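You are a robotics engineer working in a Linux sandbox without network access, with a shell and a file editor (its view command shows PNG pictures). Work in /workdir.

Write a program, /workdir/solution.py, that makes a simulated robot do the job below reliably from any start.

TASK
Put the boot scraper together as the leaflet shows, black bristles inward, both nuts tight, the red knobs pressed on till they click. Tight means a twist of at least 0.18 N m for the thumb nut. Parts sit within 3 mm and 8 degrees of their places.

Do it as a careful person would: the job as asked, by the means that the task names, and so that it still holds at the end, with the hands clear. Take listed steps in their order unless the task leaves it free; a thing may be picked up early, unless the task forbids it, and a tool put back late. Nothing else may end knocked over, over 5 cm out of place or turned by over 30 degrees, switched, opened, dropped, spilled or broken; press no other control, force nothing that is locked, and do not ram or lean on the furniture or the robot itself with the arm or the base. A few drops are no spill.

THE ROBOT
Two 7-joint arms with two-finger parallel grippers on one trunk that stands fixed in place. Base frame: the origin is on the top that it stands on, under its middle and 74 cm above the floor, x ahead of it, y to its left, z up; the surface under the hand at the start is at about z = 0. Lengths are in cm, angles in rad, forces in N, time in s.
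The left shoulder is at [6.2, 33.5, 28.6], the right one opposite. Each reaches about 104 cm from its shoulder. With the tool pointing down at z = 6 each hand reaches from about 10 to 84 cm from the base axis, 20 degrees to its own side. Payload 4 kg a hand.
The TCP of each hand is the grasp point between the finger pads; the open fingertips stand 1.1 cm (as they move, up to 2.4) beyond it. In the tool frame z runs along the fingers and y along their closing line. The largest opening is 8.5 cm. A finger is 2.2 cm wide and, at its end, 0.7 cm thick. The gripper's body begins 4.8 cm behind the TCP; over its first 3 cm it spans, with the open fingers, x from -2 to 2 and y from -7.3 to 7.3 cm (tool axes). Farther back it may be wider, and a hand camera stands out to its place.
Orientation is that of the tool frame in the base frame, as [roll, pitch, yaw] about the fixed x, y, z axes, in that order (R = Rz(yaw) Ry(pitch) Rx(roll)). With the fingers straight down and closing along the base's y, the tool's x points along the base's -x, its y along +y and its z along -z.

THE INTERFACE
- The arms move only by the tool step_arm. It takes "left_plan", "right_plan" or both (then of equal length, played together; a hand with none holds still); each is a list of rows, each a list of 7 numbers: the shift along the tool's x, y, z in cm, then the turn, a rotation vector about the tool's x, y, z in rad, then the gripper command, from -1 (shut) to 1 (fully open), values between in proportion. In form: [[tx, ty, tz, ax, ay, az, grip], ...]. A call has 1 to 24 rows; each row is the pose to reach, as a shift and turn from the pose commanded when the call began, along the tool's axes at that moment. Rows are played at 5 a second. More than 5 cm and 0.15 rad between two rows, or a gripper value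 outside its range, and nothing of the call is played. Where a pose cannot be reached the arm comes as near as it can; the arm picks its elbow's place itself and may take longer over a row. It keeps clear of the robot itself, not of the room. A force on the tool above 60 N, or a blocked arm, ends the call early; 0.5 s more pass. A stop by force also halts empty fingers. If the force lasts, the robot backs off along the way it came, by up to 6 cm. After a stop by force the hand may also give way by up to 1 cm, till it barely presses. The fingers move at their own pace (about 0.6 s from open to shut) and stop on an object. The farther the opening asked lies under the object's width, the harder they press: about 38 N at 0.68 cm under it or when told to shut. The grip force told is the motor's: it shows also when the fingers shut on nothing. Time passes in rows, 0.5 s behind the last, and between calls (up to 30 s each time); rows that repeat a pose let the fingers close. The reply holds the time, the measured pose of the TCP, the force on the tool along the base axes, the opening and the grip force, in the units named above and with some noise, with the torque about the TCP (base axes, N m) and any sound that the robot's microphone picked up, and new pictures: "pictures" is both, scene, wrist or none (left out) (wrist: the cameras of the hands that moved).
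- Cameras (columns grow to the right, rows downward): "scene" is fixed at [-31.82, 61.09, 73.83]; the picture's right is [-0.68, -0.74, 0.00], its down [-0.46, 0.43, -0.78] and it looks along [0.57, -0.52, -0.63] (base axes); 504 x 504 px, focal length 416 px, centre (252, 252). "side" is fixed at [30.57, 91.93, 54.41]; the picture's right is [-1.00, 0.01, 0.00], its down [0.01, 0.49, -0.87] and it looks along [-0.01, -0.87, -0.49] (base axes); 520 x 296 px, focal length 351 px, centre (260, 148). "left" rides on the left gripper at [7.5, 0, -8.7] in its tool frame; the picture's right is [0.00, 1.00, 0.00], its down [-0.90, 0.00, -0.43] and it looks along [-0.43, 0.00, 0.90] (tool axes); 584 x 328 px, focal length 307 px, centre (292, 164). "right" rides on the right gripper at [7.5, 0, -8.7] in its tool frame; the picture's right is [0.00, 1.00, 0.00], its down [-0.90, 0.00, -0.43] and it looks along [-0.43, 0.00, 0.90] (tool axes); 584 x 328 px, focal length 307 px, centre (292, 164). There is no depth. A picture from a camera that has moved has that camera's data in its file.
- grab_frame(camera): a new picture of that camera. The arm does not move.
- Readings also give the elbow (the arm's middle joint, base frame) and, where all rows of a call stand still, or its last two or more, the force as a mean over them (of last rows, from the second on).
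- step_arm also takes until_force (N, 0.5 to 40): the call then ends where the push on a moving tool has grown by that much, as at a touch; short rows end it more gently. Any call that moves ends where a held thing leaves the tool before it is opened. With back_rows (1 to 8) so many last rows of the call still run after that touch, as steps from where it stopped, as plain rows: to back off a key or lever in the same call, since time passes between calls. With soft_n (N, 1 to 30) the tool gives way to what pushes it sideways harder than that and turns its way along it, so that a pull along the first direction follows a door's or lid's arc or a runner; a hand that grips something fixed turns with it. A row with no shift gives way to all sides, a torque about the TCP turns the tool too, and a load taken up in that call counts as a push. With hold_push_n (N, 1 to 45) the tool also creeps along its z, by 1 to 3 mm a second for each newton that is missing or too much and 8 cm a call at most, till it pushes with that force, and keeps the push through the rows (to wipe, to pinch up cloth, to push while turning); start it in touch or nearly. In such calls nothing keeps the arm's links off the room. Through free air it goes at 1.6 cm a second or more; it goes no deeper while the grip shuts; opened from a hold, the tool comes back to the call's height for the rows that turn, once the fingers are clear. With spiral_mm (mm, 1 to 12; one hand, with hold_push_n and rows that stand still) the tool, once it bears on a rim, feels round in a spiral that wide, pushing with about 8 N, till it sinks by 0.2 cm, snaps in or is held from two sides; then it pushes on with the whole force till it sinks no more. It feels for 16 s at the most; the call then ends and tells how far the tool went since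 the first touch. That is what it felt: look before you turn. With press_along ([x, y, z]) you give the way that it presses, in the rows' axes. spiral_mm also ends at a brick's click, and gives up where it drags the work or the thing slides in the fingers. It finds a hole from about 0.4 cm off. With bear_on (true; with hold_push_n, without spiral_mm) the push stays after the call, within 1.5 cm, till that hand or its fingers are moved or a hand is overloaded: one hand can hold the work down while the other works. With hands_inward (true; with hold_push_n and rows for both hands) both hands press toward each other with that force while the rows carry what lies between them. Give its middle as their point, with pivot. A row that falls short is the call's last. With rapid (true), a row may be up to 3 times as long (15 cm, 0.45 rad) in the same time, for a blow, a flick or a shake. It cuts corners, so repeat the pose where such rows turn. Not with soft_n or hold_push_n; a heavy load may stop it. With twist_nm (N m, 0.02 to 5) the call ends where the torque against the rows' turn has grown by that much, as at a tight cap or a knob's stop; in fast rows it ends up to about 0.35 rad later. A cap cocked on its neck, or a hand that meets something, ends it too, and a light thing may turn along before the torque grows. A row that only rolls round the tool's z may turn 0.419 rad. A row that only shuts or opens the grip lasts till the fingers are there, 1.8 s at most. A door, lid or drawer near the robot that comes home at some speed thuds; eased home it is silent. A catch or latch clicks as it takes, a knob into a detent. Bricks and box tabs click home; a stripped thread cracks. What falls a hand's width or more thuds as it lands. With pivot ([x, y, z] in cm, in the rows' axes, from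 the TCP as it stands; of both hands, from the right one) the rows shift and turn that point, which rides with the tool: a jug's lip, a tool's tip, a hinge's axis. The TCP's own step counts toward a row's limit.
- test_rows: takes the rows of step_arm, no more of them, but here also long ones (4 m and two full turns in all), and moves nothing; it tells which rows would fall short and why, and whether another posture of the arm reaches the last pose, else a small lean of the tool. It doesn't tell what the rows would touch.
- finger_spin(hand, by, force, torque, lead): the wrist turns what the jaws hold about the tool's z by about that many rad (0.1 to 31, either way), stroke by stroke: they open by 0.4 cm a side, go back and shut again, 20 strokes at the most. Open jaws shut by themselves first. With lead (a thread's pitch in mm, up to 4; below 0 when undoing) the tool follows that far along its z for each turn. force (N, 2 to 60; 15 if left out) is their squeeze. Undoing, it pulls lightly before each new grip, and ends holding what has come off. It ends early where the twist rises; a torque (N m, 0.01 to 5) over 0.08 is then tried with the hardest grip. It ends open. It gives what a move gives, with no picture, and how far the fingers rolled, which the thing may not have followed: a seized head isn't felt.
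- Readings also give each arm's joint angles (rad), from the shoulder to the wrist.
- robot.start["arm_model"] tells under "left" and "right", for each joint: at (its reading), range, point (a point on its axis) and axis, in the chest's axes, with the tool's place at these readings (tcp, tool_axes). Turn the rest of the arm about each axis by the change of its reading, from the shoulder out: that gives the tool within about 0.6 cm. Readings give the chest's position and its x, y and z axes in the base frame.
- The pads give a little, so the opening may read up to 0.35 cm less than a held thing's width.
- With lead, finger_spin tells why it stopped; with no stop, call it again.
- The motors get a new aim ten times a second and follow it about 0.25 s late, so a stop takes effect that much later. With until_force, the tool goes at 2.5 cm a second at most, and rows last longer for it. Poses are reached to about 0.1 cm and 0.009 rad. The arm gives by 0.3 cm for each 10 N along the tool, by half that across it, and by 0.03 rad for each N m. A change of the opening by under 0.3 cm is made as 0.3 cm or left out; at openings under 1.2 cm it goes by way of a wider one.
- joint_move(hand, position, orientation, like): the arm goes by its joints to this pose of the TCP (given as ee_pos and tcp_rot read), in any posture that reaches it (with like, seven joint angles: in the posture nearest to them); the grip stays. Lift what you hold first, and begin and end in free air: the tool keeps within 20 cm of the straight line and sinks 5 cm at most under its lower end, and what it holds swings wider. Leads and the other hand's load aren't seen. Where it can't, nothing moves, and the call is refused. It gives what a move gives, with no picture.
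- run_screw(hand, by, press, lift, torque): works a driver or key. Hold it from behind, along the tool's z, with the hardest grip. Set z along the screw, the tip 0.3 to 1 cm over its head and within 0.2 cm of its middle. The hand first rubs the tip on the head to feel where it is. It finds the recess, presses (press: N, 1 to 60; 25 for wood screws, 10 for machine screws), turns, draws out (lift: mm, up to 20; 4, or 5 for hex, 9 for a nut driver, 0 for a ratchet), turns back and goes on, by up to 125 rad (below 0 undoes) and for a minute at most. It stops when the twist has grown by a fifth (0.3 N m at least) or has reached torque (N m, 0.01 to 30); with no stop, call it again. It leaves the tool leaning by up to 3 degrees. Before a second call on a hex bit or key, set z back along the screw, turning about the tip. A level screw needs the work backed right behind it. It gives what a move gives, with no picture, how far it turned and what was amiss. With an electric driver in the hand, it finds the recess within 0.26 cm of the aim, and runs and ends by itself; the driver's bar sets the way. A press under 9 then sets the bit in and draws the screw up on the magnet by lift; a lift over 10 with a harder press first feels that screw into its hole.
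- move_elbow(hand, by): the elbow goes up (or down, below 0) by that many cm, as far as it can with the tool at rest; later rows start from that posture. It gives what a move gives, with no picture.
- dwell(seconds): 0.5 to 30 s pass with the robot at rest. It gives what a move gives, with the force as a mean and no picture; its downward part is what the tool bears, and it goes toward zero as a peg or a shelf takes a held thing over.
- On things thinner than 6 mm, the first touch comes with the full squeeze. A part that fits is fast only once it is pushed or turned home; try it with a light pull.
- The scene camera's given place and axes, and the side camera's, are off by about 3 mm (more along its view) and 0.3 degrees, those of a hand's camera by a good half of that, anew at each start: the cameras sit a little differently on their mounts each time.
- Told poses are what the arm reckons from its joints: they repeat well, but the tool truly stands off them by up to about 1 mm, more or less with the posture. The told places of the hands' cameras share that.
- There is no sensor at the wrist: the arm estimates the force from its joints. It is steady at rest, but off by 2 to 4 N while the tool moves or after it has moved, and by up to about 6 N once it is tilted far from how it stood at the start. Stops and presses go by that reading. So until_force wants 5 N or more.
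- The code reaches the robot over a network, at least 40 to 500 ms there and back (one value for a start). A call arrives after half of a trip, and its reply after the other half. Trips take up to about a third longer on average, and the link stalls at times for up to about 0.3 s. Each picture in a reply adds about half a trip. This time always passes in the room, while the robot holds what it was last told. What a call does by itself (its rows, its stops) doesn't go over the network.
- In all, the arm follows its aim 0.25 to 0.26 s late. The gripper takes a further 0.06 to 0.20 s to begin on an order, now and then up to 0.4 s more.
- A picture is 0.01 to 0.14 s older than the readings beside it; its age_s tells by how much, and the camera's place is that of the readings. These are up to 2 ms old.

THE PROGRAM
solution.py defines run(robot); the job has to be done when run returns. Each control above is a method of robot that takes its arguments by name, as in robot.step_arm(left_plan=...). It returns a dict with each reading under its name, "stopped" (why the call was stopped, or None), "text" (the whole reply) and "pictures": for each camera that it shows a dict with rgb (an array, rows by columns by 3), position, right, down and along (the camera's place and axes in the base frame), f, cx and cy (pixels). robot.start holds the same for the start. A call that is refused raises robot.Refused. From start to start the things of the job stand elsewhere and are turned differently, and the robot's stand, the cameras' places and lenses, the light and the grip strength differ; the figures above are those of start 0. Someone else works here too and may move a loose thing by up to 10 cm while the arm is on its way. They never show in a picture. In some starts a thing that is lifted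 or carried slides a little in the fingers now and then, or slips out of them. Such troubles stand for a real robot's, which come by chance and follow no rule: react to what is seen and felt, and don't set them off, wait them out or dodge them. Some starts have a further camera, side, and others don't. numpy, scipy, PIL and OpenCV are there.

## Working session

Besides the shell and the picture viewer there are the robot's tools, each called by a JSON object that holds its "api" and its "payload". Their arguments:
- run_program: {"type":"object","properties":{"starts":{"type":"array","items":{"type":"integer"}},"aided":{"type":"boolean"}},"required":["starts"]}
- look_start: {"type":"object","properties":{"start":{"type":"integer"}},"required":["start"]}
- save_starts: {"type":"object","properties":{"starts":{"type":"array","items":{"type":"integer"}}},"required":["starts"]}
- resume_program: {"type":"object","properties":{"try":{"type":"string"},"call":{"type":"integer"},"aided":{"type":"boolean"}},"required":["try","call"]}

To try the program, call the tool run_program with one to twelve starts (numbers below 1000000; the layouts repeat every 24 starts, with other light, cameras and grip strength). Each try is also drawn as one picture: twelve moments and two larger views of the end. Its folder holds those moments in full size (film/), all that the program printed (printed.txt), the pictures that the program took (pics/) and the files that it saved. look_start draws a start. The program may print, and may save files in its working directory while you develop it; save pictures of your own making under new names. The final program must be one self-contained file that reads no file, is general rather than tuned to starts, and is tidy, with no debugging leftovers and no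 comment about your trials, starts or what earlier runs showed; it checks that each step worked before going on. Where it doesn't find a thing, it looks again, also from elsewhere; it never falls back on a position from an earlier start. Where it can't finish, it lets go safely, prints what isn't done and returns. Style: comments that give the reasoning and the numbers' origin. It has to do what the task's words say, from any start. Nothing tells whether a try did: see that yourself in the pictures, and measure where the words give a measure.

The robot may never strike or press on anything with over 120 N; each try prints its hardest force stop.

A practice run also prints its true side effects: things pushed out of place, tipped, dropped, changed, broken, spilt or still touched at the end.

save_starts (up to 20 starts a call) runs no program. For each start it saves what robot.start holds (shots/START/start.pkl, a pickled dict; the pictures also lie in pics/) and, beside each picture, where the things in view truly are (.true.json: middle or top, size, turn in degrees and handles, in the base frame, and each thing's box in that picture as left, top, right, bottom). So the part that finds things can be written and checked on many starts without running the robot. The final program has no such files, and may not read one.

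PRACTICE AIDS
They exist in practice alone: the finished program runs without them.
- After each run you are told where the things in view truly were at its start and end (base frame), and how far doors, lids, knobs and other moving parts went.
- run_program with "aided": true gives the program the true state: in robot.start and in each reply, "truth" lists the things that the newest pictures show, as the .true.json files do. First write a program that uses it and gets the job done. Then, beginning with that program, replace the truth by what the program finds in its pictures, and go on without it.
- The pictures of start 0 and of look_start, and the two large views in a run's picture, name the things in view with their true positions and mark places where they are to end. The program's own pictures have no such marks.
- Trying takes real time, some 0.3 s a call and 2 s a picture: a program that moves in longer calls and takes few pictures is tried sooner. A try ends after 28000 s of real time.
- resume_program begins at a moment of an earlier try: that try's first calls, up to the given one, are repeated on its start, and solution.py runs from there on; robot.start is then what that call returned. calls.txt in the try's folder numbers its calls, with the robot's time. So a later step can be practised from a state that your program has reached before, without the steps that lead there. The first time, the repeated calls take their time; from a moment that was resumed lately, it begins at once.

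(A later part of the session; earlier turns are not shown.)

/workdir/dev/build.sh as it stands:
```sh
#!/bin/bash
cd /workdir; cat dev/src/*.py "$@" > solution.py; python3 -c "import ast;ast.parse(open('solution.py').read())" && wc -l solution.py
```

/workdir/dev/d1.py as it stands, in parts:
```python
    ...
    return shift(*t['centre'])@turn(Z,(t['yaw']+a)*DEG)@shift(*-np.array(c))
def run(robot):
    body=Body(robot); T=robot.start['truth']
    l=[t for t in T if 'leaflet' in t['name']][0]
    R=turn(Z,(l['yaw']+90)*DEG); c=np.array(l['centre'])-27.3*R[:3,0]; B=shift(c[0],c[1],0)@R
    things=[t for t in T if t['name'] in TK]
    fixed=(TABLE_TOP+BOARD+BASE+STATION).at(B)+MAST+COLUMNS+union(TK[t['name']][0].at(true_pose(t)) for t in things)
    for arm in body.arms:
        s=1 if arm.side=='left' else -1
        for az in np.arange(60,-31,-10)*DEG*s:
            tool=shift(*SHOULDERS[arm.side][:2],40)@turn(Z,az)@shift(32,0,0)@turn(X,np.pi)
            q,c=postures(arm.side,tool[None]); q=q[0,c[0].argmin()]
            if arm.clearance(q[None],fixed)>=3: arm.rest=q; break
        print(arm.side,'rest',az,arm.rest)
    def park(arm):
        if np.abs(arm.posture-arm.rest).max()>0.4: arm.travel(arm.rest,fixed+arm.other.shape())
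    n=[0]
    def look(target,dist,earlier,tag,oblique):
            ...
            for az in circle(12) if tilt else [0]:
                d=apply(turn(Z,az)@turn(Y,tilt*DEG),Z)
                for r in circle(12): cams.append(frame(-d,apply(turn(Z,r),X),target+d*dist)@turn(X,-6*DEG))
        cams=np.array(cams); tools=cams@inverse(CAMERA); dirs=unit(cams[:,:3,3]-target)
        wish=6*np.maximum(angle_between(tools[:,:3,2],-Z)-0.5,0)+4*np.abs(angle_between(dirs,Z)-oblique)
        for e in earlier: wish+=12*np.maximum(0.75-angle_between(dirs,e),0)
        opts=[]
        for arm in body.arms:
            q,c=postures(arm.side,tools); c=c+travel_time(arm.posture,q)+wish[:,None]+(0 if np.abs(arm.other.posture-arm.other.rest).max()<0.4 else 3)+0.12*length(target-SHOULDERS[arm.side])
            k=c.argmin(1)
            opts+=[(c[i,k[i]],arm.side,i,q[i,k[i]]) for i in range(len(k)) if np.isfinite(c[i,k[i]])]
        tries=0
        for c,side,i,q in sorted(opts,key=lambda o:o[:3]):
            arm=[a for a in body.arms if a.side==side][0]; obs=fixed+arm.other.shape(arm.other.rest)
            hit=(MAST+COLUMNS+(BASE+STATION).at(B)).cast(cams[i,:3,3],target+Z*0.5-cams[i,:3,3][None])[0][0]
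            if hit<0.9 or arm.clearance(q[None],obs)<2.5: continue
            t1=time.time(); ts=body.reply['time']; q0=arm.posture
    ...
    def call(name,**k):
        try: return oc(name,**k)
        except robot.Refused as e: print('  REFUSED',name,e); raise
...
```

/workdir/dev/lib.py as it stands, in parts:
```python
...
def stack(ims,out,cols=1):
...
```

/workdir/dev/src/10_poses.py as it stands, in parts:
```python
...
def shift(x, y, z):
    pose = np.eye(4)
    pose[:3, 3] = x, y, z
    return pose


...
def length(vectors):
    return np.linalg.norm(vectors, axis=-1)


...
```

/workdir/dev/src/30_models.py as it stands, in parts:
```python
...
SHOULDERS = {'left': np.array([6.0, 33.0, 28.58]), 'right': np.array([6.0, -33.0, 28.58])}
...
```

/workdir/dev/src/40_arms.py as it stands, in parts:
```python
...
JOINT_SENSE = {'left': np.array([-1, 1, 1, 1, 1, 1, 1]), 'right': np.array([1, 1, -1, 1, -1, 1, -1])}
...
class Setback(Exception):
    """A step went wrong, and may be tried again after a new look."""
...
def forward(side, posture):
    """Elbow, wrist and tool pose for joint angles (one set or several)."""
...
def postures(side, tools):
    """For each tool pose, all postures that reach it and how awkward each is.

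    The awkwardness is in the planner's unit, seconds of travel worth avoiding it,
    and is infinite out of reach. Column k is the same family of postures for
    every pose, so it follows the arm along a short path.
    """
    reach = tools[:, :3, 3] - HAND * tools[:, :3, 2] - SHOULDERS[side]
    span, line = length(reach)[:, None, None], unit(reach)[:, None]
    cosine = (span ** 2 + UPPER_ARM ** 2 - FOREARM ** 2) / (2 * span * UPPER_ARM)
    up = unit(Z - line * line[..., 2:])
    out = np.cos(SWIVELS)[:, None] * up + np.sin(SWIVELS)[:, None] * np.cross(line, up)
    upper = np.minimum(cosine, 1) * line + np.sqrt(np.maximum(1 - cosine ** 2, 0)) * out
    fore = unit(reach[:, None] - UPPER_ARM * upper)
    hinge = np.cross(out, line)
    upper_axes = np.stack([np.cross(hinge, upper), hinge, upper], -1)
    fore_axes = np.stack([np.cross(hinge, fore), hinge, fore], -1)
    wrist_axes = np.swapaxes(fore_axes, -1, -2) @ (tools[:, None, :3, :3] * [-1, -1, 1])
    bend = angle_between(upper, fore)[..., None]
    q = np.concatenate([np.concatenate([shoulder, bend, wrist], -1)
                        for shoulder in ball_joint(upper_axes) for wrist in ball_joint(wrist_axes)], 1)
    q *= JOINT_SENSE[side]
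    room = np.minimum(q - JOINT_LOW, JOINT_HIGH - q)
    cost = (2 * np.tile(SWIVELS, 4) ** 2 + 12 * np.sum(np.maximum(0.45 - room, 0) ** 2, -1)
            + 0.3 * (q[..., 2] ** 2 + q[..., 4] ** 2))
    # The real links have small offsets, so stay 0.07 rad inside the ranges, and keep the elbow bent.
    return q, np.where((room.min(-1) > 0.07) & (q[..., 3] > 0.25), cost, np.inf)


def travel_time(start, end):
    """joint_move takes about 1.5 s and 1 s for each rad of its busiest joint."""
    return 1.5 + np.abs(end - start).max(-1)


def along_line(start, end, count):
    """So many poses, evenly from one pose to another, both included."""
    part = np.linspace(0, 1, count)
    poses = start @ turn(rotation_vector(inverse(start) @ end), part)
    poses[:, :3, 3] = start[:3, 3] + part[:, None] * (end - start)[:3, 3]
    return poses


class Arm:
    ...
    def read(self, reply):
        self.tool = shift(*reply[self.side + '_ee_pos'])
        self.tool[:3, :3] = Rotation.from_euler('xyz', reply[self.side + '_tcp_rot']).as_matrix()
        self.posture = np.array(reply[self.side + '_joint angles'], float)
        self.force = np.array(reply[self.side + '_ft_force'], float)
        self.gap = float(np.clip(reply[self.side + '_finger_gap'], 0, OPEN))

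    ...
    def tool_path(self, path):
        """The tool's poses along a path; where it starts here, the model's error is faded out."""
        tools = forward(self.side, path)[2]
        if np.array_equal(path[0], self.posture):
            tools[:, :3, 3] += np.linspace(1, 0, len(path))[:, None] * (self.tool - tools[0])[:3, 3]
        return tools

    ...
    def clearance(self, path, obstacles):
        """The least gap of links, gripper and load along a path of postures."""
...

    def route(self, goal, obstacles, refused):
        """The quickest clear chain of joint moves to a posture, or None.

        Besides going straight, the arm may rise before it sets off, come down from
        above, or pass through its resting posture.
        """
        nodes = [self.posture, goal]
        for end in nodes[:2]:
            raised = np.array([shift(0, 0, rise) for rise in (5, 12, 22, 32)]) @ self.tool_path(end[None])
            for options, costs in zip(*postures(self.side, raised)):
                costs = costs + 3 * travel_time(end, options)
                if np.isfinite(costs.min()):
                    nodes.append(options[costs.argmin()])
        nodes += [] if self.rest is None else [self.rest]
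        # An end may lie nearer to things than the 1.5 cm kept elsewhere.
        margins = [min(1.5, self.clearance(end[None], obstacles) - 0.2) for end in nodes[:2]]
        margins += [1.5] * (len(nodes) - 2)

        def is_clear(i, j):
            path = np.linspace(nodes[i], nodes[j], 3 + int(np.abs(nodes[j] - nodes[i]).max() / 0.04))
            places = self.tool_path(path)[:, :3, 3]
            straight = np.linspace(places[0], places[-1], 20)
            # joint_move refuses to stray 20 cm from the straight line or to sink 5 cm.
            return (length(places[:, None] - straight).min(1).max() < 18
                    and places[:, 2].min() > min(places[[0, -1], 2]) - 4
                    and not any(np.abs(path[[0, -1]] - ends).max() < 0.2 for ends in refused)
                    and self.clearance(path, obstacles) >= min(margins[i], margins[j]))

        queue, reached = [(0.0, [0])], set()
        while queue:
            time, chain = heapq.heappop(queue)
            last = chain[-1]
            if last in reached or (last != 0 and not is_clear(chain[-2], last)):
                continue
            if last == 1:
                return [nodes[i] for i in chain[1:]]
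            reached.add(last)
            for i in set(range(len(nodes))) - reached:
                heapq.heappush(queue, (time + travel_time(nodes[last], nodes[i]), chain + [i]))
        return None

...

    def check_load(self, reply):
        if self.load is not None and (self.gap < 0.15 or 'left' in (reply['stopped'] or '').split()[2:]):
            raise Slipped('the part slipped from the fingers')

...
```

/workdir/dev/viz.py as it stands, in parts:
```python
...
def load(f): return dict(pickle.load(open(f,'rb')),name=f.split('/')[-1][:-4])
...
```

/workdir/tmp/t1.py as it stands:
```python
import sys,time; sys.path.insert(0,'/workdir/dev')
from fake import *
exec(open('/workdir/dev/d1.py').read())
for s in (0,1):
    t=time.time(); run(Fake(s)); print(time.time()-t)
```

{"api": "run_program", "payload": {"starts": [0,2,14,22], "aided": true}}

```text
start 0: the program ran to its end; ended at 87 s after 46 calls; force stops 0; side effects: none; picture: runs/011_start0/film.png
truly, at the start (base frame, cm): sole brush middle [29.5, 38.4, 3.4], turned 104.0 degrees; sole brush middle [13.7, 33.9, 1.6], turned -174.0 degrees; sole brush middle [27.0, 46.0, 3.4], turned -90.0 degrees; clamp bar middle [40.0, 38.0, 3.5], turned -90.0 degrees; clamp bar middle [45.5, 38.0, 3.5], turned 90.0 degrees; side brush middle [31.1, -15.2, 2.9], turned -39.0 degrees; side brush middle [32.0, -31.8, 2.9], turned 157.0 degrees; side brush middle [41.7, -12.5, 2.9], turned 180.0 degrees; side brush middle [44.4, -25.9, 2.9], turned -142.0 degrees; thumb nut middle [12.5, -7.6, 0.8], turned 113.0 degrees; red knob middle [15.6, -21.9, 1.1], turned -69.0 degrees; thumb nut middle [12.2, -26.9, 0.8], turned -121.0 degrees; red knob middle [13.9, -12.6, 1.1], turned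 131.0 degrees; boot scraper leaflet middle [61.3, 11.0, 13.3], turned -90.0 degrees; blue football shirt middle [31.6, 65.0, 4.2], its own corners (two of the hem, then the upper outer ends) [[25.2, 65.7, 0.6], [33.1, 67.4, 0.5], [34.4, 57.6, 3.0], [26.1, 70.1, 0.5]], the middle of its top edge [40.9, 59.0, 0.6], 15% lying open; small laundry basket middle [31.5, 64.5, 4.3], turned -90.0 degrees
truly, at the end (base frame, cm): sole brush middle [29.5, 38.4, 3.4], turned 104.0 degrees; sole brush middle [13.7, 33.9, 1.6], turned -174.0 degrees; sole brush middle [27.0, 46.0, 3.4], turned -90.0 degrees; clamp bar middle [40.0, 38.0, 3.5], turned -90.0 degrees; clamp bar middle [45.5, 38.0, 3.5], turned 90.0 degrees; side brush middle [31.1, -15.2, 2.9], turned -39.0 degrees; side brush middle [32.0, -31.8, 2.9], turned 157.0 degrees; side brush middle [41.7, -12.5, 2.9], turned 180.0 degrees; side brush middle [44.4, -25.9, 2.9], turned -142.0 degrees; thumb nut middle [12.5, -7.6, 0.8], turned 113.0 degrees; red knob middle [15.6, -21.9, 1.1], turned -69.0 degrees; thumb nut middle [12.2, -26.9, 0.8], turned -121.0 degrees; red knob middle [13.9, -12.6, 1.1], turned 131.0 degrees; blue football shirt middle [31.6, 65.0, 4.2], its own corners (two of the hem, then the upper outer ends) [[25.2, 65.7, 0.6], [33.1, 67.4, 0.5], [34.4, 57.6, 3.0], [26.1, 70.1, 0.5]], the middle of its top edge [40.9, 59.0, 0.6], 15% lying open; small laundry basket middle [31.5, 64.5, 4.3], turned -90.0 degrees; boot scraper base middle [34.0, 11.0, 8.3], turned -90.0 degrees
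de right cost 7.3 plan 0.0s t=67.3 dt=2.4 dq=0.54 q err [-0.03 -0.   -0.04  0.    0.02 -0.   -0.01] p err [-0.03 -0.06 -0.02]
side right cost 7.7 plan 0.0s t=70.2 dt=2.9 dq=0.70 q err [ 0. -0.  0. -0.  0.  0. -0.] p err [-0.04  0.01  0.02]
clamp left cost 10.6 plan 0.1s t=76.0 dt=2.2 dq=0.46 q err [-0.01 -0.   -0.01  0.    0.01 -0.   -0.  ] p err [ 0.   -0.04 -0.04]
clamp left cost 7.9 plan 0.1s t=78.5 dt=2.5 dq=0.48 q err [-0.01  0.   -0.01  0.    0.01 -0.   -0.  ] p err [-0.01 -0.01  0.01]
sole left cost 6.9 plan 0.1s t=81.7 dt=3.2 dq=0.74 q err [-0.05 -0.   -0.05 -0.    0.01 -0.   -0.01] p err [ 0.02 -0.    0.01]
sole left cost 8.5 plan 0.1s t=85.5 dt=3.8 dq=1.02 q err [-0.01  0.    0.   -0.    0.    0.    0.  ] p err [ 0.01  0.05 -0.  ]
left (14, 28, 3) left hand would fall short: row 1 (row 1: the arm would meet the robot's body; short by 14.2 cm and 0.96 rad; no clear posture reaches the last pose from here; it does with the tool turned by [0.0, 0.524, 0.0] rad about the base axes)
left (14, -28, 3) left hand would fall short: row 1 (row 1: the arm would meet the robot's body; short by 67.9 cm and 1.169 rad; no clear posture reaches the last pose from here; it does with the tool turned by [-0.262, 0.0, 0.0] rad about the base axes)
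left (10, -7, 3) left hand would fall short: row 1 (row 1: the arm would meet the robot's body; short by 47.8 cm and 1.169 rad; another posture of the arm reaches the last pose)
left (90, 0, 3) left hand would fall short: row 1 (row 1: joint 4 at its end (1 is at the shoulder); short by 14.7 cm and 0.209 rad; no clear posture reaches the last pose from here)
right (14, 28, 3) right hand would fall short: row 1 (row 1: the arm would meet the other arm; short by 2.1 cm and 0.017 rad; no clear posture reaches the last pose from here; it does with the tool turned by [0.262, 0.0, 0.0] rad about the base axes)
right (14, -28, 3) right hand would fall short: row 1 (row 1: joint 4 at its end (1 is at the shoulder); short by 19.3 cm and 0.401 rad; no clear posture reaches the last pose from here; it does with the tool turned by [-0.367, 0.367, 0.0] rad about the base axes)
right (10, -7, 3) right hand would fall short: row 1 (row 1: the arm would meet the robot's body; short by 33.2 cm and 0.524 rad; another posture of the arm reaches the last pose)
right (90, 0, 3) right hand would fall short: row 1 (row 1: joint 4 at its end (1 is at the shoulder); short by 20.9 cm and 0.227 rad; no clear posture reaches the last pose from here)

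start 2: the program ran to its end; ended at 77 s after 47 calls; force stops 0; side effects: none; picture: runs/011_start2/film.png
truly, at the start (base frame, cm): sole brush middle [23.1, 31.6, 3.4], turned -113.0 degrees; sole brush middle [27.0, 39.0, 3.4], turned -90.0 degrees; sole brush middle [27.0, 46.0, 3.4], turned -90.0 degrees; clamp bar middle [39.9, 38.0, 3.5], turned -90.0 degrees; clamp bar middle [45.5, 38.0, 3.5], turned 90.0 degrees; side brush middle [30.2, -12.5, 2.9], turned -180.0 degrees; side brush middle [38.2, -26.0, 2.9], turned -53.0 degrees; side brush middle [41.7, -12.5, 2.9], turned -180.0 degrees; side brush middle [48.6, -17.4, 2.9], turned 4.0 degrees; thumb nut middle [19.3, -34.0, 1.1], turned 137.0 degrees; red knob middle [12.3, -18.5, 1.1], turned -154.0 degrees; thumb nut middle [16.1, -12.8, 1.3], turned -35.0 degrees; red knob middle [23.8, -15.0, 2.3], turned -170.0 degrees; boot scraper leaflet middle [61.3, 11.0, 13.3], turned -90.0 degrees; boot scraper base middle [34.0, 11.0, 8.3], turned -90.0 degrees; boot scraper board middle [34.0, 11.0, 1.0], turned -90.0 degrees
truly, at the end (base frame, cm): sole brush middle [23.1, 31.6, 3.4], turned -113.0 degrees; sole brush middle [27.0, 39.0, 3.4], turned -90.0 degrees; sole brush middle [27.0, 46.0, 3.4], turned -90.0 degrees; clamp bar middle [39.9, 38.0, 3.5], turned -90.0 degrees; clamp bar middle [45.5, 38.0, 3.5], turned 90.0 degrees; side brush middle [30.2, -12.5, 2.9], turned -180.0 degrees; side brush middle [38.2, -26.0, 2.9], turned -53.0 degrees; side brush middle [41.7, -12.5, 2.9], turned -180.0 degrees; side brush middle [48.6, -17.4, 2.9], turned 4.0 degrees; thumb nut middle [19.3, -34.0, 1.1], turned 137.0 degrees; red knob middle [12.3, -18.5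, 1.1], turned -154.0 degrees; thumb nut middle [16.1, -12.8, 1.3], turned -35.0 degrees; red knob middle [23.8, -15.0, 2.3], turned -170.0 degrees; boot scraper base middle [34.0, 11.0, 8.3], turned -90.0 degrees; boot scraper board middle [34.0, 11.0, 1.0], turned -90.0 degrees; slipper stand board middle [17.0, 13.0, -20.0], turned -90.0 degrees
err [-0.02 -0.   -0.01  0.    0.01 -0.   -0.01] p err [-0.01 -0.05 -0.01]
nut right cost 9.4 plan 0.1s t=56.8 dt=7.9 dq=1.86 q err [-0.02  0.02 -0.02 -0.01  0.02  0.01 -0.01] p err [0.02 0.02 0.01]
side right cost 7.3 plan 0.1s t=58.8 dt=2.0 dq=0.41 q err [ 0.01 -0.    0.02 -0.   -0.01  0.    0.01] p err [-0.01  0.05  0.03]
side right cost 7.6 plan 0.1s t=61.7 dt=2.9 dq=0.69 q err [ 0.    0.    0.01 -0.   -0.01  0.    0.01] p err [ 0.02 -0.02 -0.03]
clamp left cost 10.6 plan 0.0s t=68.4 dt=2.2 dq=0.49 q err [-0.    0.   -0.   -0.    0.01  0.   -0.  ] p err [ 0.   -0.   -0.03]
clamp left cost 7.9 plan 0.1s t=70.7 dt=2.3 dq=0.48 q err [-0.01  0.   -0.02 -0.    0.01  0.   -0.  ] p err [-0.06 -0.03  0.  ]
sole left cost 6.1 plan 0.0s t=72.4 dt=1.7 dq=0.28 q err [-0.05 -0.   -0.06  0.    0.01 -0.   -0.02] p err [-0.09 -0.04 -0.04]
sole left cost 7.5 plan 0.1s t=76.4 dt=4.0 dq=1.12 q err [-0.05  0.   -0.05 -0.    0.01  0.   -0.01] p err [0.05 0.04 0.  ]
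left (14, 28, 3) left hand would fall short: row 1 (row 1: joint 4 at its end (1 is at the shoulder); short by 7.3 cm and 1.274 rad; no clear posture reaches the last pose from here; it does with the tool turned by [0.0, 0.524, 0.0] rad about the base axes)
left (14, -28, 3) left hand would fall short: row 1 (row 1: the arm would meet the other arm; short by 1.9 cm and 0.105 rad; no clear posture reaches the last pose from here; it does with the tool turned by [-0.262, 0.0, 0.0] rad about the base axes)
left (10, -7, 3) every row is in reach
left (90, 0, 3) left hand would fall short: row 1 (row 1: joint 4 at its end (1 is at the shoulder); short by 23.8 cm and 0.977 rad; no clear posture reaches the last pose from here)
right (14, 28, 3) right hand would fall short: row 1 (row 1: the arm would meet the other arm; short by 17.6 cm and 0.192 rad; no clear posture reaches the last pose from here)
right (14, -28, 3) right hand would fall short: row 1 (row 1: joint 4 at its end (1 is at the shoulder); short by 19.5 cm and 0.401 rad; no clear posture reaches the last pose from here; it does with the tool turned by [-0.367, 0.367, 0.0] rad about the base axes)
right (10, -7, 3) right hand would fall short: row 1 (row 1: the arm would meet the robot's body; short by 33.1 cm and 0.524 rad; another posture of the arm reaches the last pose)
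right (90, 0, 3) right hand would fall short: row 1 (row 1: joint 4 at its end (1 is at the shoulder); short by 20.8 cm and 0.227 rad; no clear posture reaches the last pose from here)

start 14: the program ran to its end; ended at 67 s after 39 calls; force stops 0; side effects: none; picture: runs/011_start14/film.png
truly, at the start (base frame, cm): sole brush middle [13.7, 13.0, 2.9], turned 33.0 degrees; sole brush middle [26.5, 30.9, 3.4], turned 88.0 degrees; sole brush middle [27.0, 36.0, 3.4], turned -90.0 degrees; clamp bar middle [39.9, 28.0, 3.5], turned -90.0 degrees; clamp bar middle [45.5, 28.0, 3.5], turned 90.0 degrees; side brush middle [31.5, -25.7, 2.9], turned -104.0 degrees; side brush middle [33.5, -39.5, 2.9], turned -99.0 degrees; side brush middle [51.5, -30.1, 2.8], turned -86.0 degrees; side brush middle [46.4, -44.2, 2.7], turned -38.0 degrees; thumb nut middle [30.0, -17.8, 2.0], turned -176.0 degrees; red knob middle [17.9, -39.5, 2.3], turned -34.0 degrees; thumb nut middle [14.9, -34.5, 0.8], turned -100.0 degrees; red knob middle [12.1, -22.4, 1.1], turned -150.0 degrees; boot scraper leaflet middle [61.3, 1.0, 13.3], turned -90.0 degrees; boot scraper base middle [34.0, 1.0, 8.3], turned -90.0 degrees; boot scraper board middle [34.0, 1.0, 1.0], turned -90.0 degrees
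truly, at the end (base frame, cm): sole brush middle [13.7, 13.0, 2.9], turned 33.0 degrees; sole brush middle [26.5, 30.9, 3.4], turned 88.0 degrees; sole brush middle [27.0, 36.0, 3.4], turned -90.0 degrees; clamp bar middle [39.9, 28.0, 3.5], turned -90.0 degrees; clamp bar middle [45.5, 28.0, 3.5], turned 90.0 degrees; side brush middle [31.5, -25.7, 2.9], turned -104.0 degrees; side brush middle [33.5, -39.5, 2.9], turned -99.0 degrees; side brush middle [51.5, -30.1, 2.8], turned -86.0 degrees; side brush middle [46.4, -44.2, 2.7], turned -38.0 degrees; thumb nut middle [30.0, -17.8, 2.0], turned -176.0 degrees; red knob middle [17.9, -39.5, 2.3], turned -34.0 degrees; thumb nut middle [14.9, -34.5, 0.8], turned -100.0 degrees; red knob middle [12.1, -22.4, 1.1], turned -150.0 degrees; boot scraper base middle [34.0, 1.0, 8.3], turned -90.0 degrees; boot scraper board middle [34.0, 1.0, 1.0], turned -90.0 degrees
0.    0.02  0.   -0.01] p err [-0.02  0.02  0.03]
  setback no clear way for the left arm
  setback no clear way for the left arm
  setback no clear way for the left arm
  setback no clear way for the left arm
  setback no clear way for the left arm
  setback no clear way for the left arm
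  setback no clear way for the left arm
  setback no clear way for the left arm
clamp left cost 7.8 plan 0.1s t=54.8 dt=4.7 dq=0.60 q err [-0.03 -0.02 -0.03  0.01  0.02  0.01 -0.01] p err [-0.02  0.    0.04]
clamp left cost 8.0 plan 0.1s t=57.8 dt=3.0 dq=0.64 q err [-0.01 -0.02 -0.01  0.02  0.02 -0.01 -0.01] p err [-0.02 -0.01 -0.03]
sole left cost 6.7 plan 0.0s t=60.9 dt=3.1 dq=0.70 q err [-0.03  0.   -0.04  0.    0.02 -0.   -0.02] p err [-0.06 -0.    0.  ]
sole left cost 7.2 plan 0.1s t=64.5 dt=3.6 dq=0.84 q err [-0.07 -0.   -0.08 -0.    0.02  0.   -0.02] p err [-0.06 -0.03 -0.01]
left (14, 28, 3) left hand would fall short: row 1 (row 1: joint 4 at its end (1 is at the shoulder); short by 11.1 cm and 1.431 rad; no clear posture reaches the last pose from here; it does with the tool turned by [0.0, 0.524, 0.0] rad about the base axes)
left (14, -28, 3) left hand would fall short: row 1 (row 1: the arm would meet the robot's body; short by 5.9 cm and 0.454 rad; no clear posture reaches the last pose from here; it does with the tool turned by [-0.262, 0.0, 0.0] rad about the base axes)
left (10, -7, 3) every row is in reach
left (90, 0, 3) left hand would fall short: row 1 (row 1: joint 4 at its end (1 is at the shoulder); short by 21.1 cm and 0.803 rad; no clear posture reaches the last pose from here)
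right (14, 28, 3) right hand would fall short: row 1 (row 1: the arm would meet the robot's body; short by 34.7 cm and 0.384 rad; no clear posture reaches the last pose from here; it does with the tool turned by [0.0, 0.262, 0.0] rad about the base axes)
right (14, -28, 3) right hand would fall short: row 1 (row 1: joint 4 at its end (1 is at the shoulder); short by 19.4 cm and 0.401 rad; no clear posture reaches the last pose from here; it does with the tool turned by [-0.367, 0.367, 0.0] rad about the base axes)
right (10, -7, 3) right hand would fall short: row 1 (row 1: the arm would meet the robot's body; short by 34.4 cm and 0.541 rad; another posture of the arm reaches the last pose)
right (90, 0, 3) right hand would fall short: row 1 (row 1: joint 4 at its end (1 is at the shoulder); short by 20.7 cm and 0.227 rad; no clear posture reaches the last pose from here)

start 22: the program ran to its end; ended at 44 s after 29 calls; force stops 0; side effects: none; picture: runs/011_start22/film.png
truly, at the start (base frame, cm): sole brush middle [13.6, 6.3, 3.0], turned 111.0 degrees; sole brush middle [18.7, 23.0, 3.4], turned 102.0 degrees; sole brush middle [23.4, 35.2, 3.4], turned 5.0 degrees; clamp bar middle [40.0, 28.0, 3.5], turned -90.0 degrees; clamp bar middle [45.5, 28.0, 3.5], turned 90.0 degrees; side brush middle [30.2, -22.5, 2.9], turned -180.0 degrees; side brush middle [30.2, -36.5, 2.9], turned -180.0 degrees; side brush middle [42.8, -32.4, 2.9], turned -74.0 degrees; side brush middle [46.7, -44.5, 2.6], turned -136.0 degrees; thumb nut middle [12.2, -19.9, 0.8], turned 166.0 degrees; red knob middle [21.5, -32.0, 2.3], turned -90.0 degrees; thumb nut middle [15.4, -37.9, 1.3], turned -96.0 degrees; red knob middle [15.4, -29.8, 1.3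], turned 91.0 degrees; boot scraper leaflet middle [61.3, 1.0, 13.3], turned -90.0 degrees; boot scraper base middle [34.0, 1.0, 8.3], turned -90.0 degrees; boot scraper board middle [34.0, 1.0, 1.0], turned -90.0 degrees
truly, at the end (base frame, cm): sole brush middle [13.6, 6.3, 3.0], turned 111.0 degrees; sole brush middle [18.7, 23.0, 3.4], turned 102.0 degrees; sole brush middle [23.4, 35.2, 3.4], turned 5.0 degrees; clamp bar middle [40.0, 28.0, 3.5], turned -90.0 degrees; clamp bar middle [45.5, 28.0, 3.5], turned 90.0 degrees; side brush middle [30.2, -22.5, 2.9], turned -180.0 degrees; side brush middle [30.2, -36.5, 2.9], turned -180.0 degrees; side brush middle [42.8, -32.4, 2.9], turned -74.0 degrees; side brush middle [46.7, -44.5, 2.6], turned -136.0 degrees; thumb nut middle [12.2, -19.9, 0.8], turned 166.0 degrees; red knob middle [21.5, -32.0, 2.3], turned -90.0 degrees; thumb nut middle [15.4, -37.9, 1.3], turned -96.0 degrees; red knob middle [15.4, -29.8, 1.3], turned 91.0 degrees; boot scraper base middle [34.0, 1.0, 8.3], turned -90.0 degrees; boot scraper board middle [34.0, 1.0, 1.0], turned -90.0 degrees
way for the left arm
  setback no clear way for the left arm
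  setback no clear way for the left arm
  setback no clear way for the left arm
  setback no clear way for the left arm
  setback no clear way for the left arm
  setback no clear way for the left arm
  setback no clear way for the left arm
clamp left cost 7.8 plan 0.1s t=33.9 dt=5.5 dq=0.53 q err [-0.01 -0.01 -0.02  0.01  0.01  0.   -0.  ] p err [-0.01 -0.1  -0.04]
clamp left cost 8.1 plan 0.1s t=36.3 dt=2.4 dq=0.47 q err [-0.01 -0.02 -0.02  0.02  0.02 -0.01 -0.02] p err [ 0.05 -0.11  0.01]
sole left cost 7.3 plan 0.1s t=39.3 dt=3.0 dq=0.72 q err [-0.    0.   -0.   -0.    0.01  0.   -0.01] p err [-0.03 -0.12 -0.01]
sole left cost 7.3 plan 0.1s t=43.1 dt=3.8 dq=0.71 q err [-0.04  0.   -0.04 -0.    0.01  0.   -0.01] p err [ 0.03 -0.   -0.02]
left (14, 28, 3) left hand would fall short: row 1 (row 1: joint 4 at its end (1 is at the shoulder); short by 14.0 cm and 0.82 rad; no clear posture reaches the last pose from here; it does with the tool turned by [0.0, 0.524, 0.0] rad about the base axes)
left (14, -28, 3) left hand would fall short: row 1 (row 1: the arm would meet the robot's body; short by 6.8 cm and 0.332 rad; no clear posture reaches the last pose from here; it does with the tool turned by [-0.262, 0.0, 0.0] rad about the base axes)
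left (10, -7, 3) every row is in reach
left (90, 0, 3) left hand would fall short: row 1 (row 1: joint 4 at its end (1 is at the shoulder); short by 18.5 cm and 0.384 rad; no clear posture reaches the last pose from here)
right (14, 28, 3) right hand would fall short: row 1 (row 1: the arm would meet the other arm; short by 5.7 cm and 0.07 rad; no clear posture reaches the last pose from here; it does with the tool turned by [0.262, 0.0, 0.0] rad about the base axes)
right (14, -28, 3) right hand would fall short: row 1 (row 1: joint 4 at its end (1 is at the shoulder); short by 19.7 cm and 0.419 rad; no clear posture reaches the last pose from here; it does with the tool turned by [-0.367, 0.367, 0.0] rad about the base axes)
right (10, -7, 3) right hand would fall short: row 1 (row 1: the arm would meet the robot's body; short by 34.3 cm and 0.541 rad; no clear posture reaches the last pose from here; it does with the tool turned by [0.0, 0.262, 0.0] rad about the base axes)
right (90, 0, 3) right hand would fall short: row 1 (row 1: joint 4 at its end (1 is at the shoulder); short by 20.7 cm and 0.227 rad; no clear posture reaches the last pose from here)
```

```bash
cd /workdir; ls -d runs/*
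```

```text
runs/003_start2
runs/004_start22
runs/005_start4
runs/006_start4
runs/007_start4
runs/008_start4
runs/009_start4
runs/010_start4
runs/011_start0
runs/011_start14
runs/011_start2
runs/011_start22
```

```bash
cd /workdir; for s in 0 14; do grep -v "fall short\|every row" runs/011_start$s/printed.txt | cut -c1-70 | uniq -c; done; head -c 300 runs/011_start22/printed.txt; cat > tmp/sheet.py <<'E'
import sys,glob,pickle
sys.path.insert(0,'/workdir/dev')
from lib import *
ims=[]
for f in sys.argv[3:]:
    I=Image.fromarray(pickle.load(open(f,'rb'))['rgb']); ImageDraw.Draw(I).text((2,2),f.split('/',1)[1],fill=(0,255,255)); ims.append(I)
stack(ims,sys.argv[1],int(sys.argv[2]))
E
python3 tmp/sheet.py tmp/a.png 3 runs/011_start2/*.pkl
```

```text
      1 left rest 1.0471975511965976 [-1.04719755e+00  1.35786958e-02  0.00000
      1  -1.22470034e-16  1.58014674e+00  1.35637561e-16]
      1 right rest -1.0471975511965976 [-1.04719755e+00  1.35786958e-02 -0.000
      1   1.22470034e-16  1.58014674e+00 -8.41264922e-17]
      1 survey left cost 7.0 plan 0.1s t=18.9 dt=1.8 dq=0.33 q err [ 0. -0.  0
      1 survey left cost 6.8 plan 0.1s t=20.8 dt=1.9 dq=0.30 q err [-0. -0.  0
      1 survey left cost 7.6 plan 0.1s t=23.1 dt=2.3 dq=0.47 q err [-0.01  0.0
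      1 survey left cost 9.0 plan 0.1s t=26.1 dt=3.0 dq=0.69 q err [-0.04  0. 
      1 survey right cost 10.3 plan 0.1s t=33.7 dt=2.2 dq=0.54 q err [-0.02  0
      1 nut right cost 7.6 plan 0.1s t=38.1 dt=4.4 dq=1.31 q err [-0.01  0.01 
      1 nut right cost 9.4 plan 0.1s t=41.2 dt=3.1 dq=0.70 q err [-0.02  0.03 
      1 nut right cost 10.1 plan 0.1s t=51.5 dt=10.3 dq=3.14 q err [-0.04 -0.0
      1 knob right cost 6.0 plan 0.0s t=53.4 dt=1.9 dq=0.28 q err [-0.01 -0.02
      1 knob right cost 7.9 plan 0.1s t=56.0 dt=2.6 dq=0.49 q err [-0.  0.  0.
      1 knob right cost 10.1 plan 0.0s t=64.9 dt=8.9 dq=2.73 q err [-0.04  0.0
      1 side right cost 7.3 plan 0.0s t=67.3 dt=2.4 dq=0.54 q err [-0.03 -0.  
      1 side right cost 7.7 plan 0.0s t=70.2 dt=2.9 dq=0.70 q err [ 0. -0.  0.
      1 clamp left cost 10.6 plan 0.1s t=76.0 dt=2.2 dq=0.46 q err [-0.01 -0. 
      1 clamp left cost 7.9 plan 0.1s t=78.5 dt=2.5 dq=0.48 q err [-0.01  0.  
      1 sole left cost 6.9 plan 0.1s t=81.7 dt=3.2 dq=0.74 q err [-0.05 -0.   
      1 sole left cost 8.5 plan 0.1s t=85.5 dt=3.8 dq=1.02 q err [-0.01  0.   
      1 left rest 1.0471975511965976 [-1.04719755e+00  1.35786958e-02  0.00000
      1  -1.22470034e-16  1.58014674e+00  1.35637561e-16]
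      1 right rest -1.0471975511965976 [-1.04719755e+00  1.35786958e-02 -0.000
      1   1.22470034e-16  1.58014674e+00 -8.41264922e-17]
      1 survey left cost 6.9 plan 0.1s t=18.1 dt=2.1 dq=0.44 q err [-0. -0.  0
      1 survey left cost 7.2 plan 0.1s t=20.2 dt=2.1 dq=0.28 q err [ 0.03  0.0
      1 survey left cost 8.4 plan 0.1s t=22.2 dt=2.0 dq=0.29 q err [-0.    0.0
      1 survey left cost 10.1 plan 0.1s t=25.4 dt=3.2 dq=0.73 q err [ 0.01  0.
      4   setback no clear way for the left arm
      1 knob left cost 9.7 plan 0.1s t=28.1 dt=2.7 dq=0.51 q err [-0.01  0.01 
      1 knob left cost 10.0 plan 0.1s t=31.8 dt=3.7 dq=0.82 q err [-0.03 -0.  
      3   setback no clear way for the left arm
      1 knob left cost 11.6 plan 0.2s t=38.1 dt=6.3 dq=1.66 q err [-0.01 -0.01
      1 nut left cost 9.9 plan 0.1s t=41.9 dt=3.8 dq=0.85 q err [ 0.    0.    
      1 nut left cost 10.2 plan 0.1s t=45.5 dt=3.6 dq=0.80 q err [-0.01  0.   
      1 nut left cost 10.4 plan 0.1s t=50.1 dt=4.6 dq=1.16 q err [-0.02  0.   
      8   setback no clear way for the left arm
      1 clamp left cost 7.8 plan 0.1s t=54.8 dt=4.7 dq=0.60 q err [-0.03 -0.02
      1 clamp left cost 8.0 plan 0.1s t=57.8 dt=3.0 dq=0.64 q err [-0.01 -0.02
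      1 sole left cost 6.7 plan 0.0s t=60.9 dt=3.1 dq=0.70 q err [-0.03  0.   
      1 sole left cost 7.2 plan 0.1s t=64.5 dt=3.6 dq=0.84 q err [-0.07 -0.   
left rest 1.0471975511965976 [-1.04719755e+00  1.35786958e-02  0.00000000e+00  1.54786721e+00
 -1.22470034e-16  1.58014674e+00  1.35637561e-16]
right rest -1.0471975511965976 [-1.04719755e+00  1.35786958e-02 -0.00000000e+00  1.54786721e+00
  1.22470034e-16  1.58014674e+00 -8.41264922e-17]
survey lef
```

View /workdir/tmp/a.png

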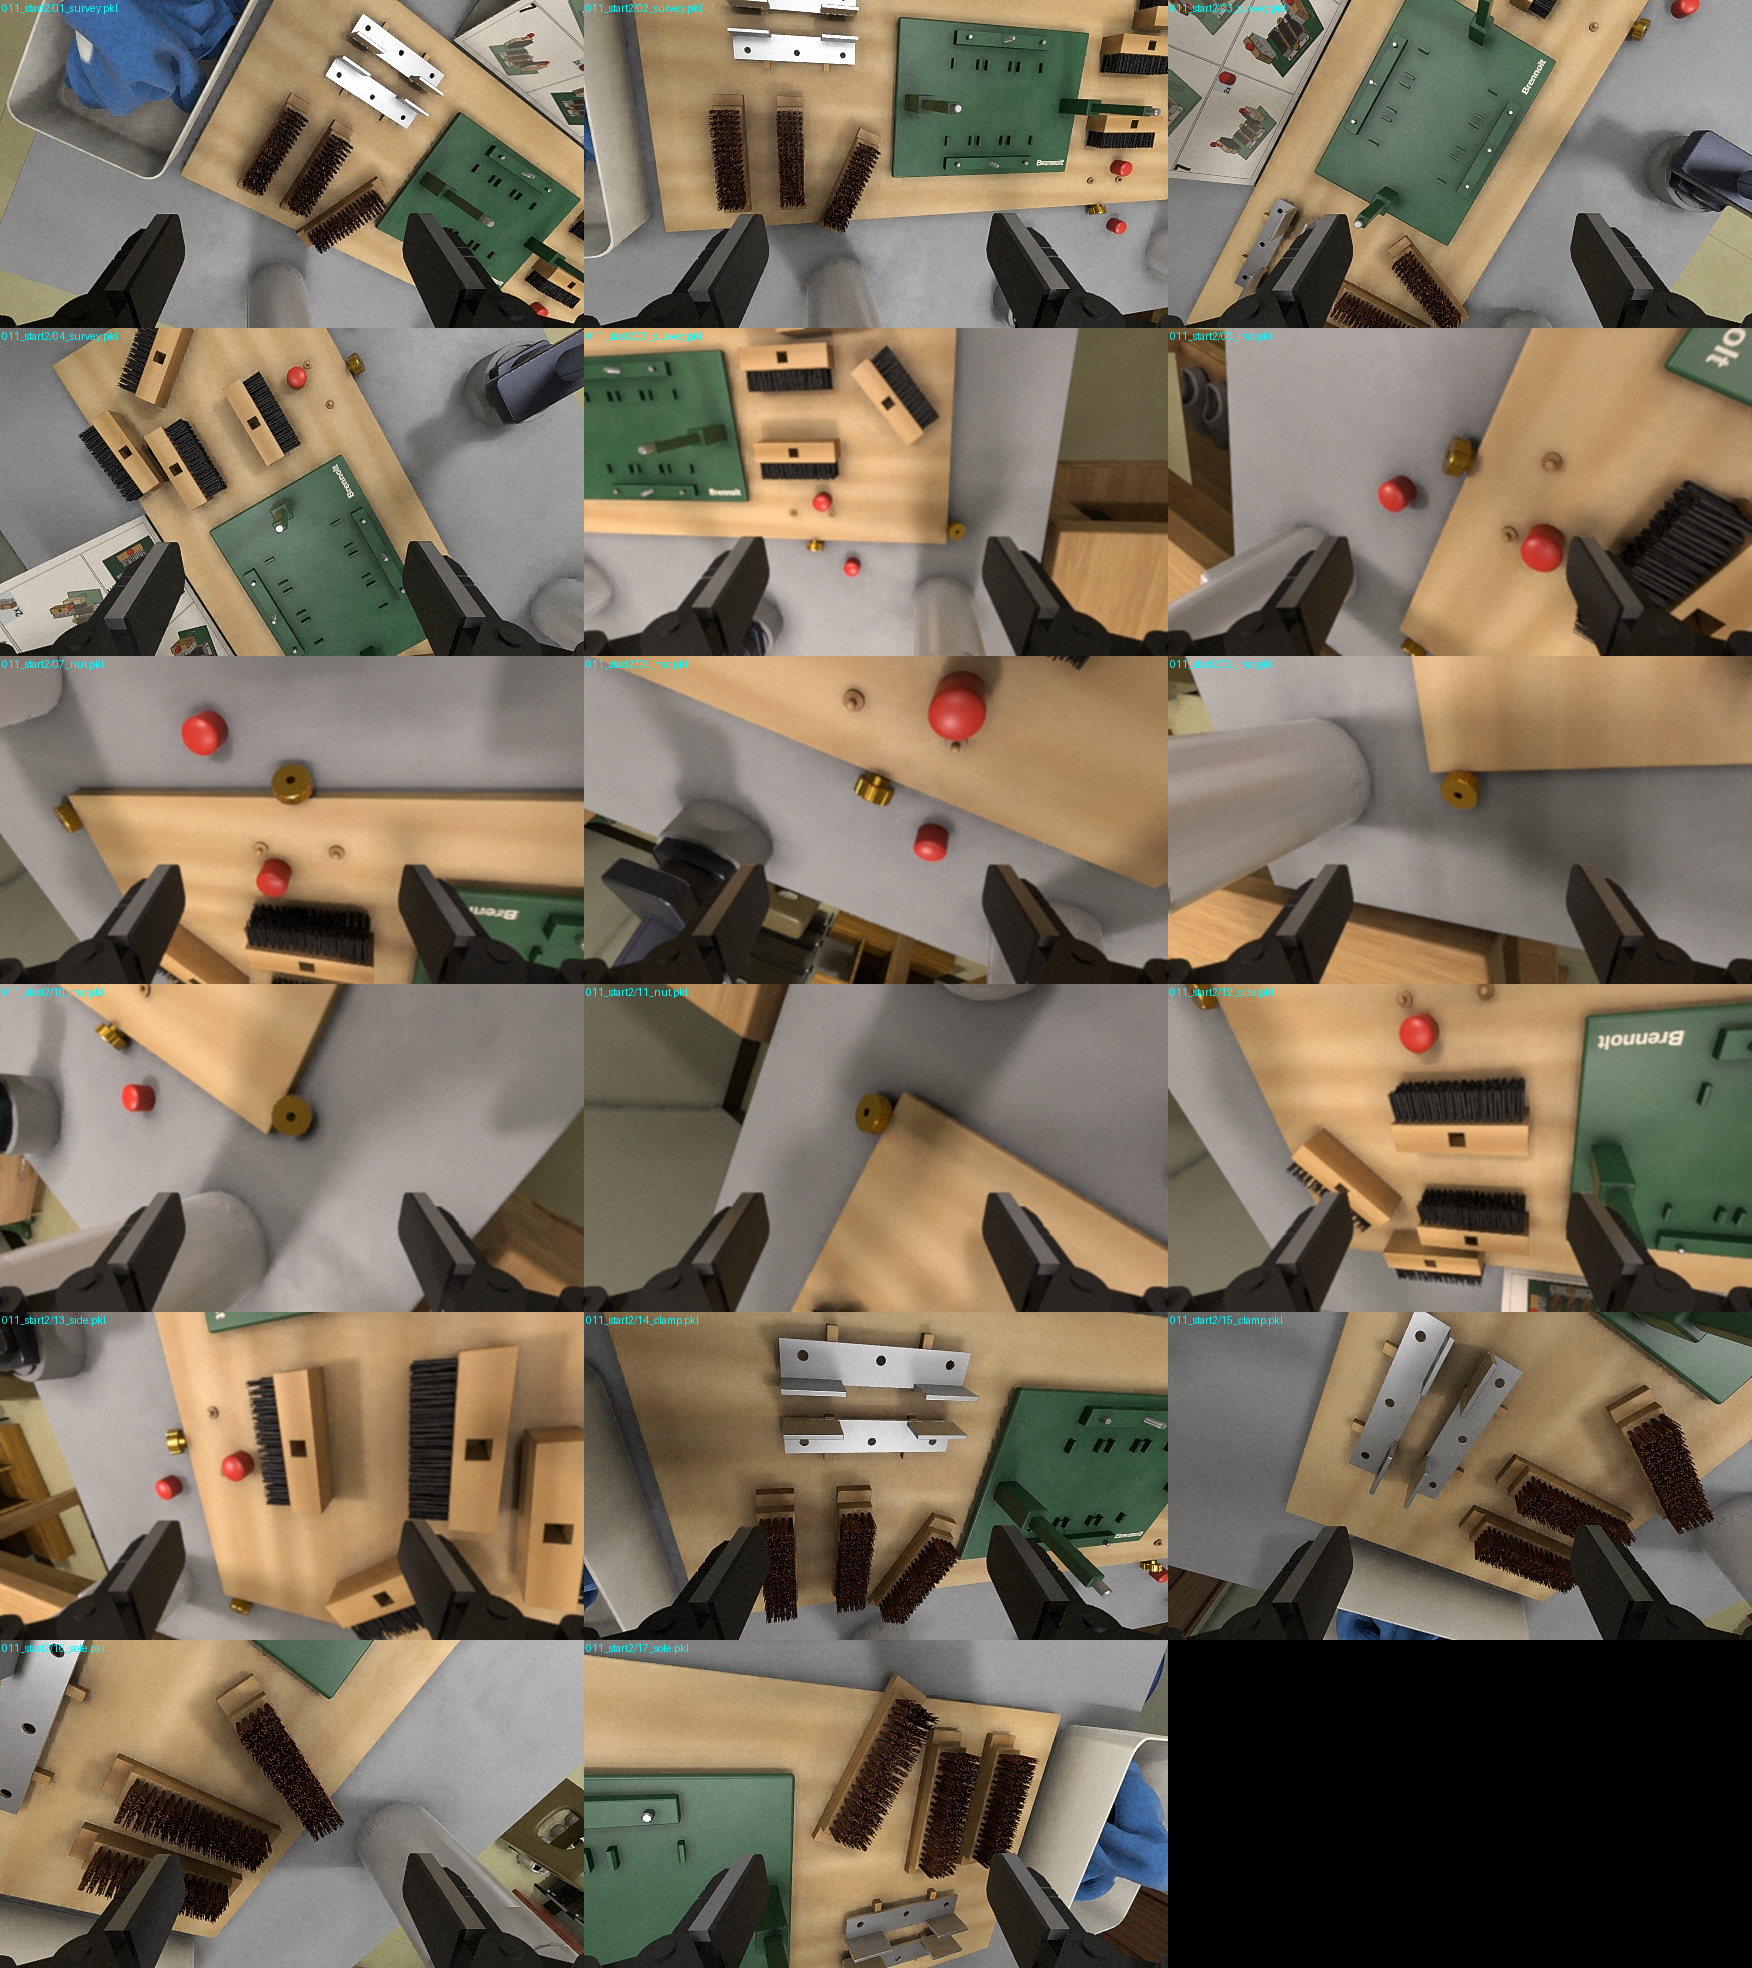

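```bash
cd /workdir/dev/src; python3 - <<'E'
s=open('40_arms.py').read()
a=s.index("    def route(self"); b=s.index("    def check_load")
s=s[:a]+'''    def route(self, goal, obstacles, refused):
        """The quickest clear chain of joint moves to a posture, or None.

        Besides going straight, the arm may rise before it sets off, come down from
        above, or draw itself in as at rest and swing round.
        """
        nodes = [self.posture, goal]
        for end in nodes[:2]:
            raised = np.array([shift(0, 0, rise) for rise in (5, 12, 22, 32)]) @ self.tool_path(end[None])
            for options, costs in zip(*postures(self.side, raised)):
                costs = costs + 3 * effort(end, options)
                if np.isfinite(costs.min()):
                    nodes.append(options[costs.argmin()])
            nodes.append(drawn_in(self.side, forward(self.side, end)[1], end[6]))
        # An end may lie nearer to things than the 1.5 cm kept elsewhere.
        margins = [min(1.5, self.clearance(end[None], obstacles) - 0.2) for end in nodes[:2]]
        margins += [1.5] * (len(nodes) - 2)

        def is_clear(i, j):
            path = joint_path(nodes[i], nodes[j])
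            return (not any(np.abs(path - middle).max(1).min() < 0.15 for middle in refused)
                    and self.clearance(path, obstacles) >= min(margins[i], margins[j]))

        queue, reached = [(0.0, [0])], set()
        while queue:
            cost, chain = heapq.heappop(queue)
            last = chain[-1]
            if last in reached or (last != 0 and not is_clear(chain[-2], last)):
                continue
            if last == 1:
                return [step for i, j in zip(chain, chain[1:]) for step in self.legs(nodes[i], nodes[j])]
            reached.add(last)
            for i in set(range(len(nodes))) - reached:
                heapq.heappush(queue, (cost + effort(nodes[last], nodes[i]), chain + [i]))
        return None

    def legs(self, start, end):
        """A joint move, halved till joint_move takes it as it is: it won't stray
        20 cm from the straight line, nor sink 5 cm under its ends."""
        places = forward(self.side, joint_path(start, end))[2][:, :3, 3]
        stray = length(places[:, None] - np.linspace(places[0], places[-1], 20)).min(1).max()
        if stray < 15 and places[:, 2].min() > places[[0, -1], 2].min() - 3:
            return [end]
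        return self.legs(start, (start + end) / 2) + self.legs((start + end) / 2, end)

    def travel(self, posture, obstacles):
        """Goes to a posture through free air."""
        refused = []
        while len(refused) < 4:
            chain = self.route(posture, obstacles, refused)
            if chain is None:
                break
            try:
                for step in chain:
                    tool = forward(self.side, step)[2]
                    reply = self.body.call(
                        'joint_move', hand=self.side, position=tool[:3, 3].tolist(), like=step.tolist(),
                        orientation=Rotation.from_matrix(tool[:3, :3]).as_euler('xyz').tolist())
                    self.check_load(reply)
                    if reply['stopped']:
                        raise Setback('the arm was stopped on its way: ' + reply['stopped'])
                return
            except self.body.robot.Refused:
                refused.append((self.posture + step) / 2)
        raise Setback('no clear way for the %s arm' % self.side)

'''+s[b:]
a=s.index("def travel_time"); b=s.index("def along_line")
s=s[:a]+'''def drawn_in(side, toward, roll):
    """The posture with the upper arm upright, the forearm level and pointing toward
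    a place, and the hand hanging 40 cm over the table: above all that stands there."""
    x, y, _ = toward - SHOULDERS[side]
    return np.r_[np.array([np.arctan2(y, x), 0, 0, np.pi / 2, 0, np.pi / 2]) * JOINT_SENSE[side][:6], roll]


def effort(start, end):
    """The cost of a joint move: a fixed part, and the angle of its busiest joint."""
    return 1.0 + np.abs(end - start).max(-1)


def joint_path(start, end):
    """Postures 0.04 rad apart, which is 3 cm at the tool at the most."""
    return np.linspace(start, end, 3 + int(np.abs(end - start).max() / 0.04))


'''+s[b:]
s=s.replace('''    The awkwardness is in the planner's unit, seconds of travel worth avoiding it,
    and is infinite out of reach.''','''    Like all costs in planning, the awkwardness is the joint travel in rad that is
    worth avoiding it. It is infinite out of reach.''').replace(''' Column k is the same family of postures for
    every pose, so it follows the arm along a short path.''',''' Column k is the same family of
    postures for every pose, so it follows the arm along a short path.''')
open('40_arms.py','w').write(s)
E
cd /workdir; sed -i 's/travel_time/effort/g' dev/d1.py dev/fake.py; python3 - <<'E'
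s=open('/workdir/dev/d1.py').read()
s=s.replace("def run(robot):\n","def run(robot):\n    LOG=open('log.txt','w')\n    def print(*a): LOG.write(' '.join(map(str,a))+'\\n'); LOG.flush()\n")
s=s[:s.index("    for arm in body.arms:\n        for p,tilt")]
open('/workdir/dev/d1.py','w').write(s)
E
dev/build.sh dev/d1.py; cd tmp/w; sed -i 's/(0,1)/(14,22)/' ../t1.py; python3 ../t1.py; grep -c setback log.txt
```

```text
671 solution.py
2.007843017578125
1.386232614517212
0
```

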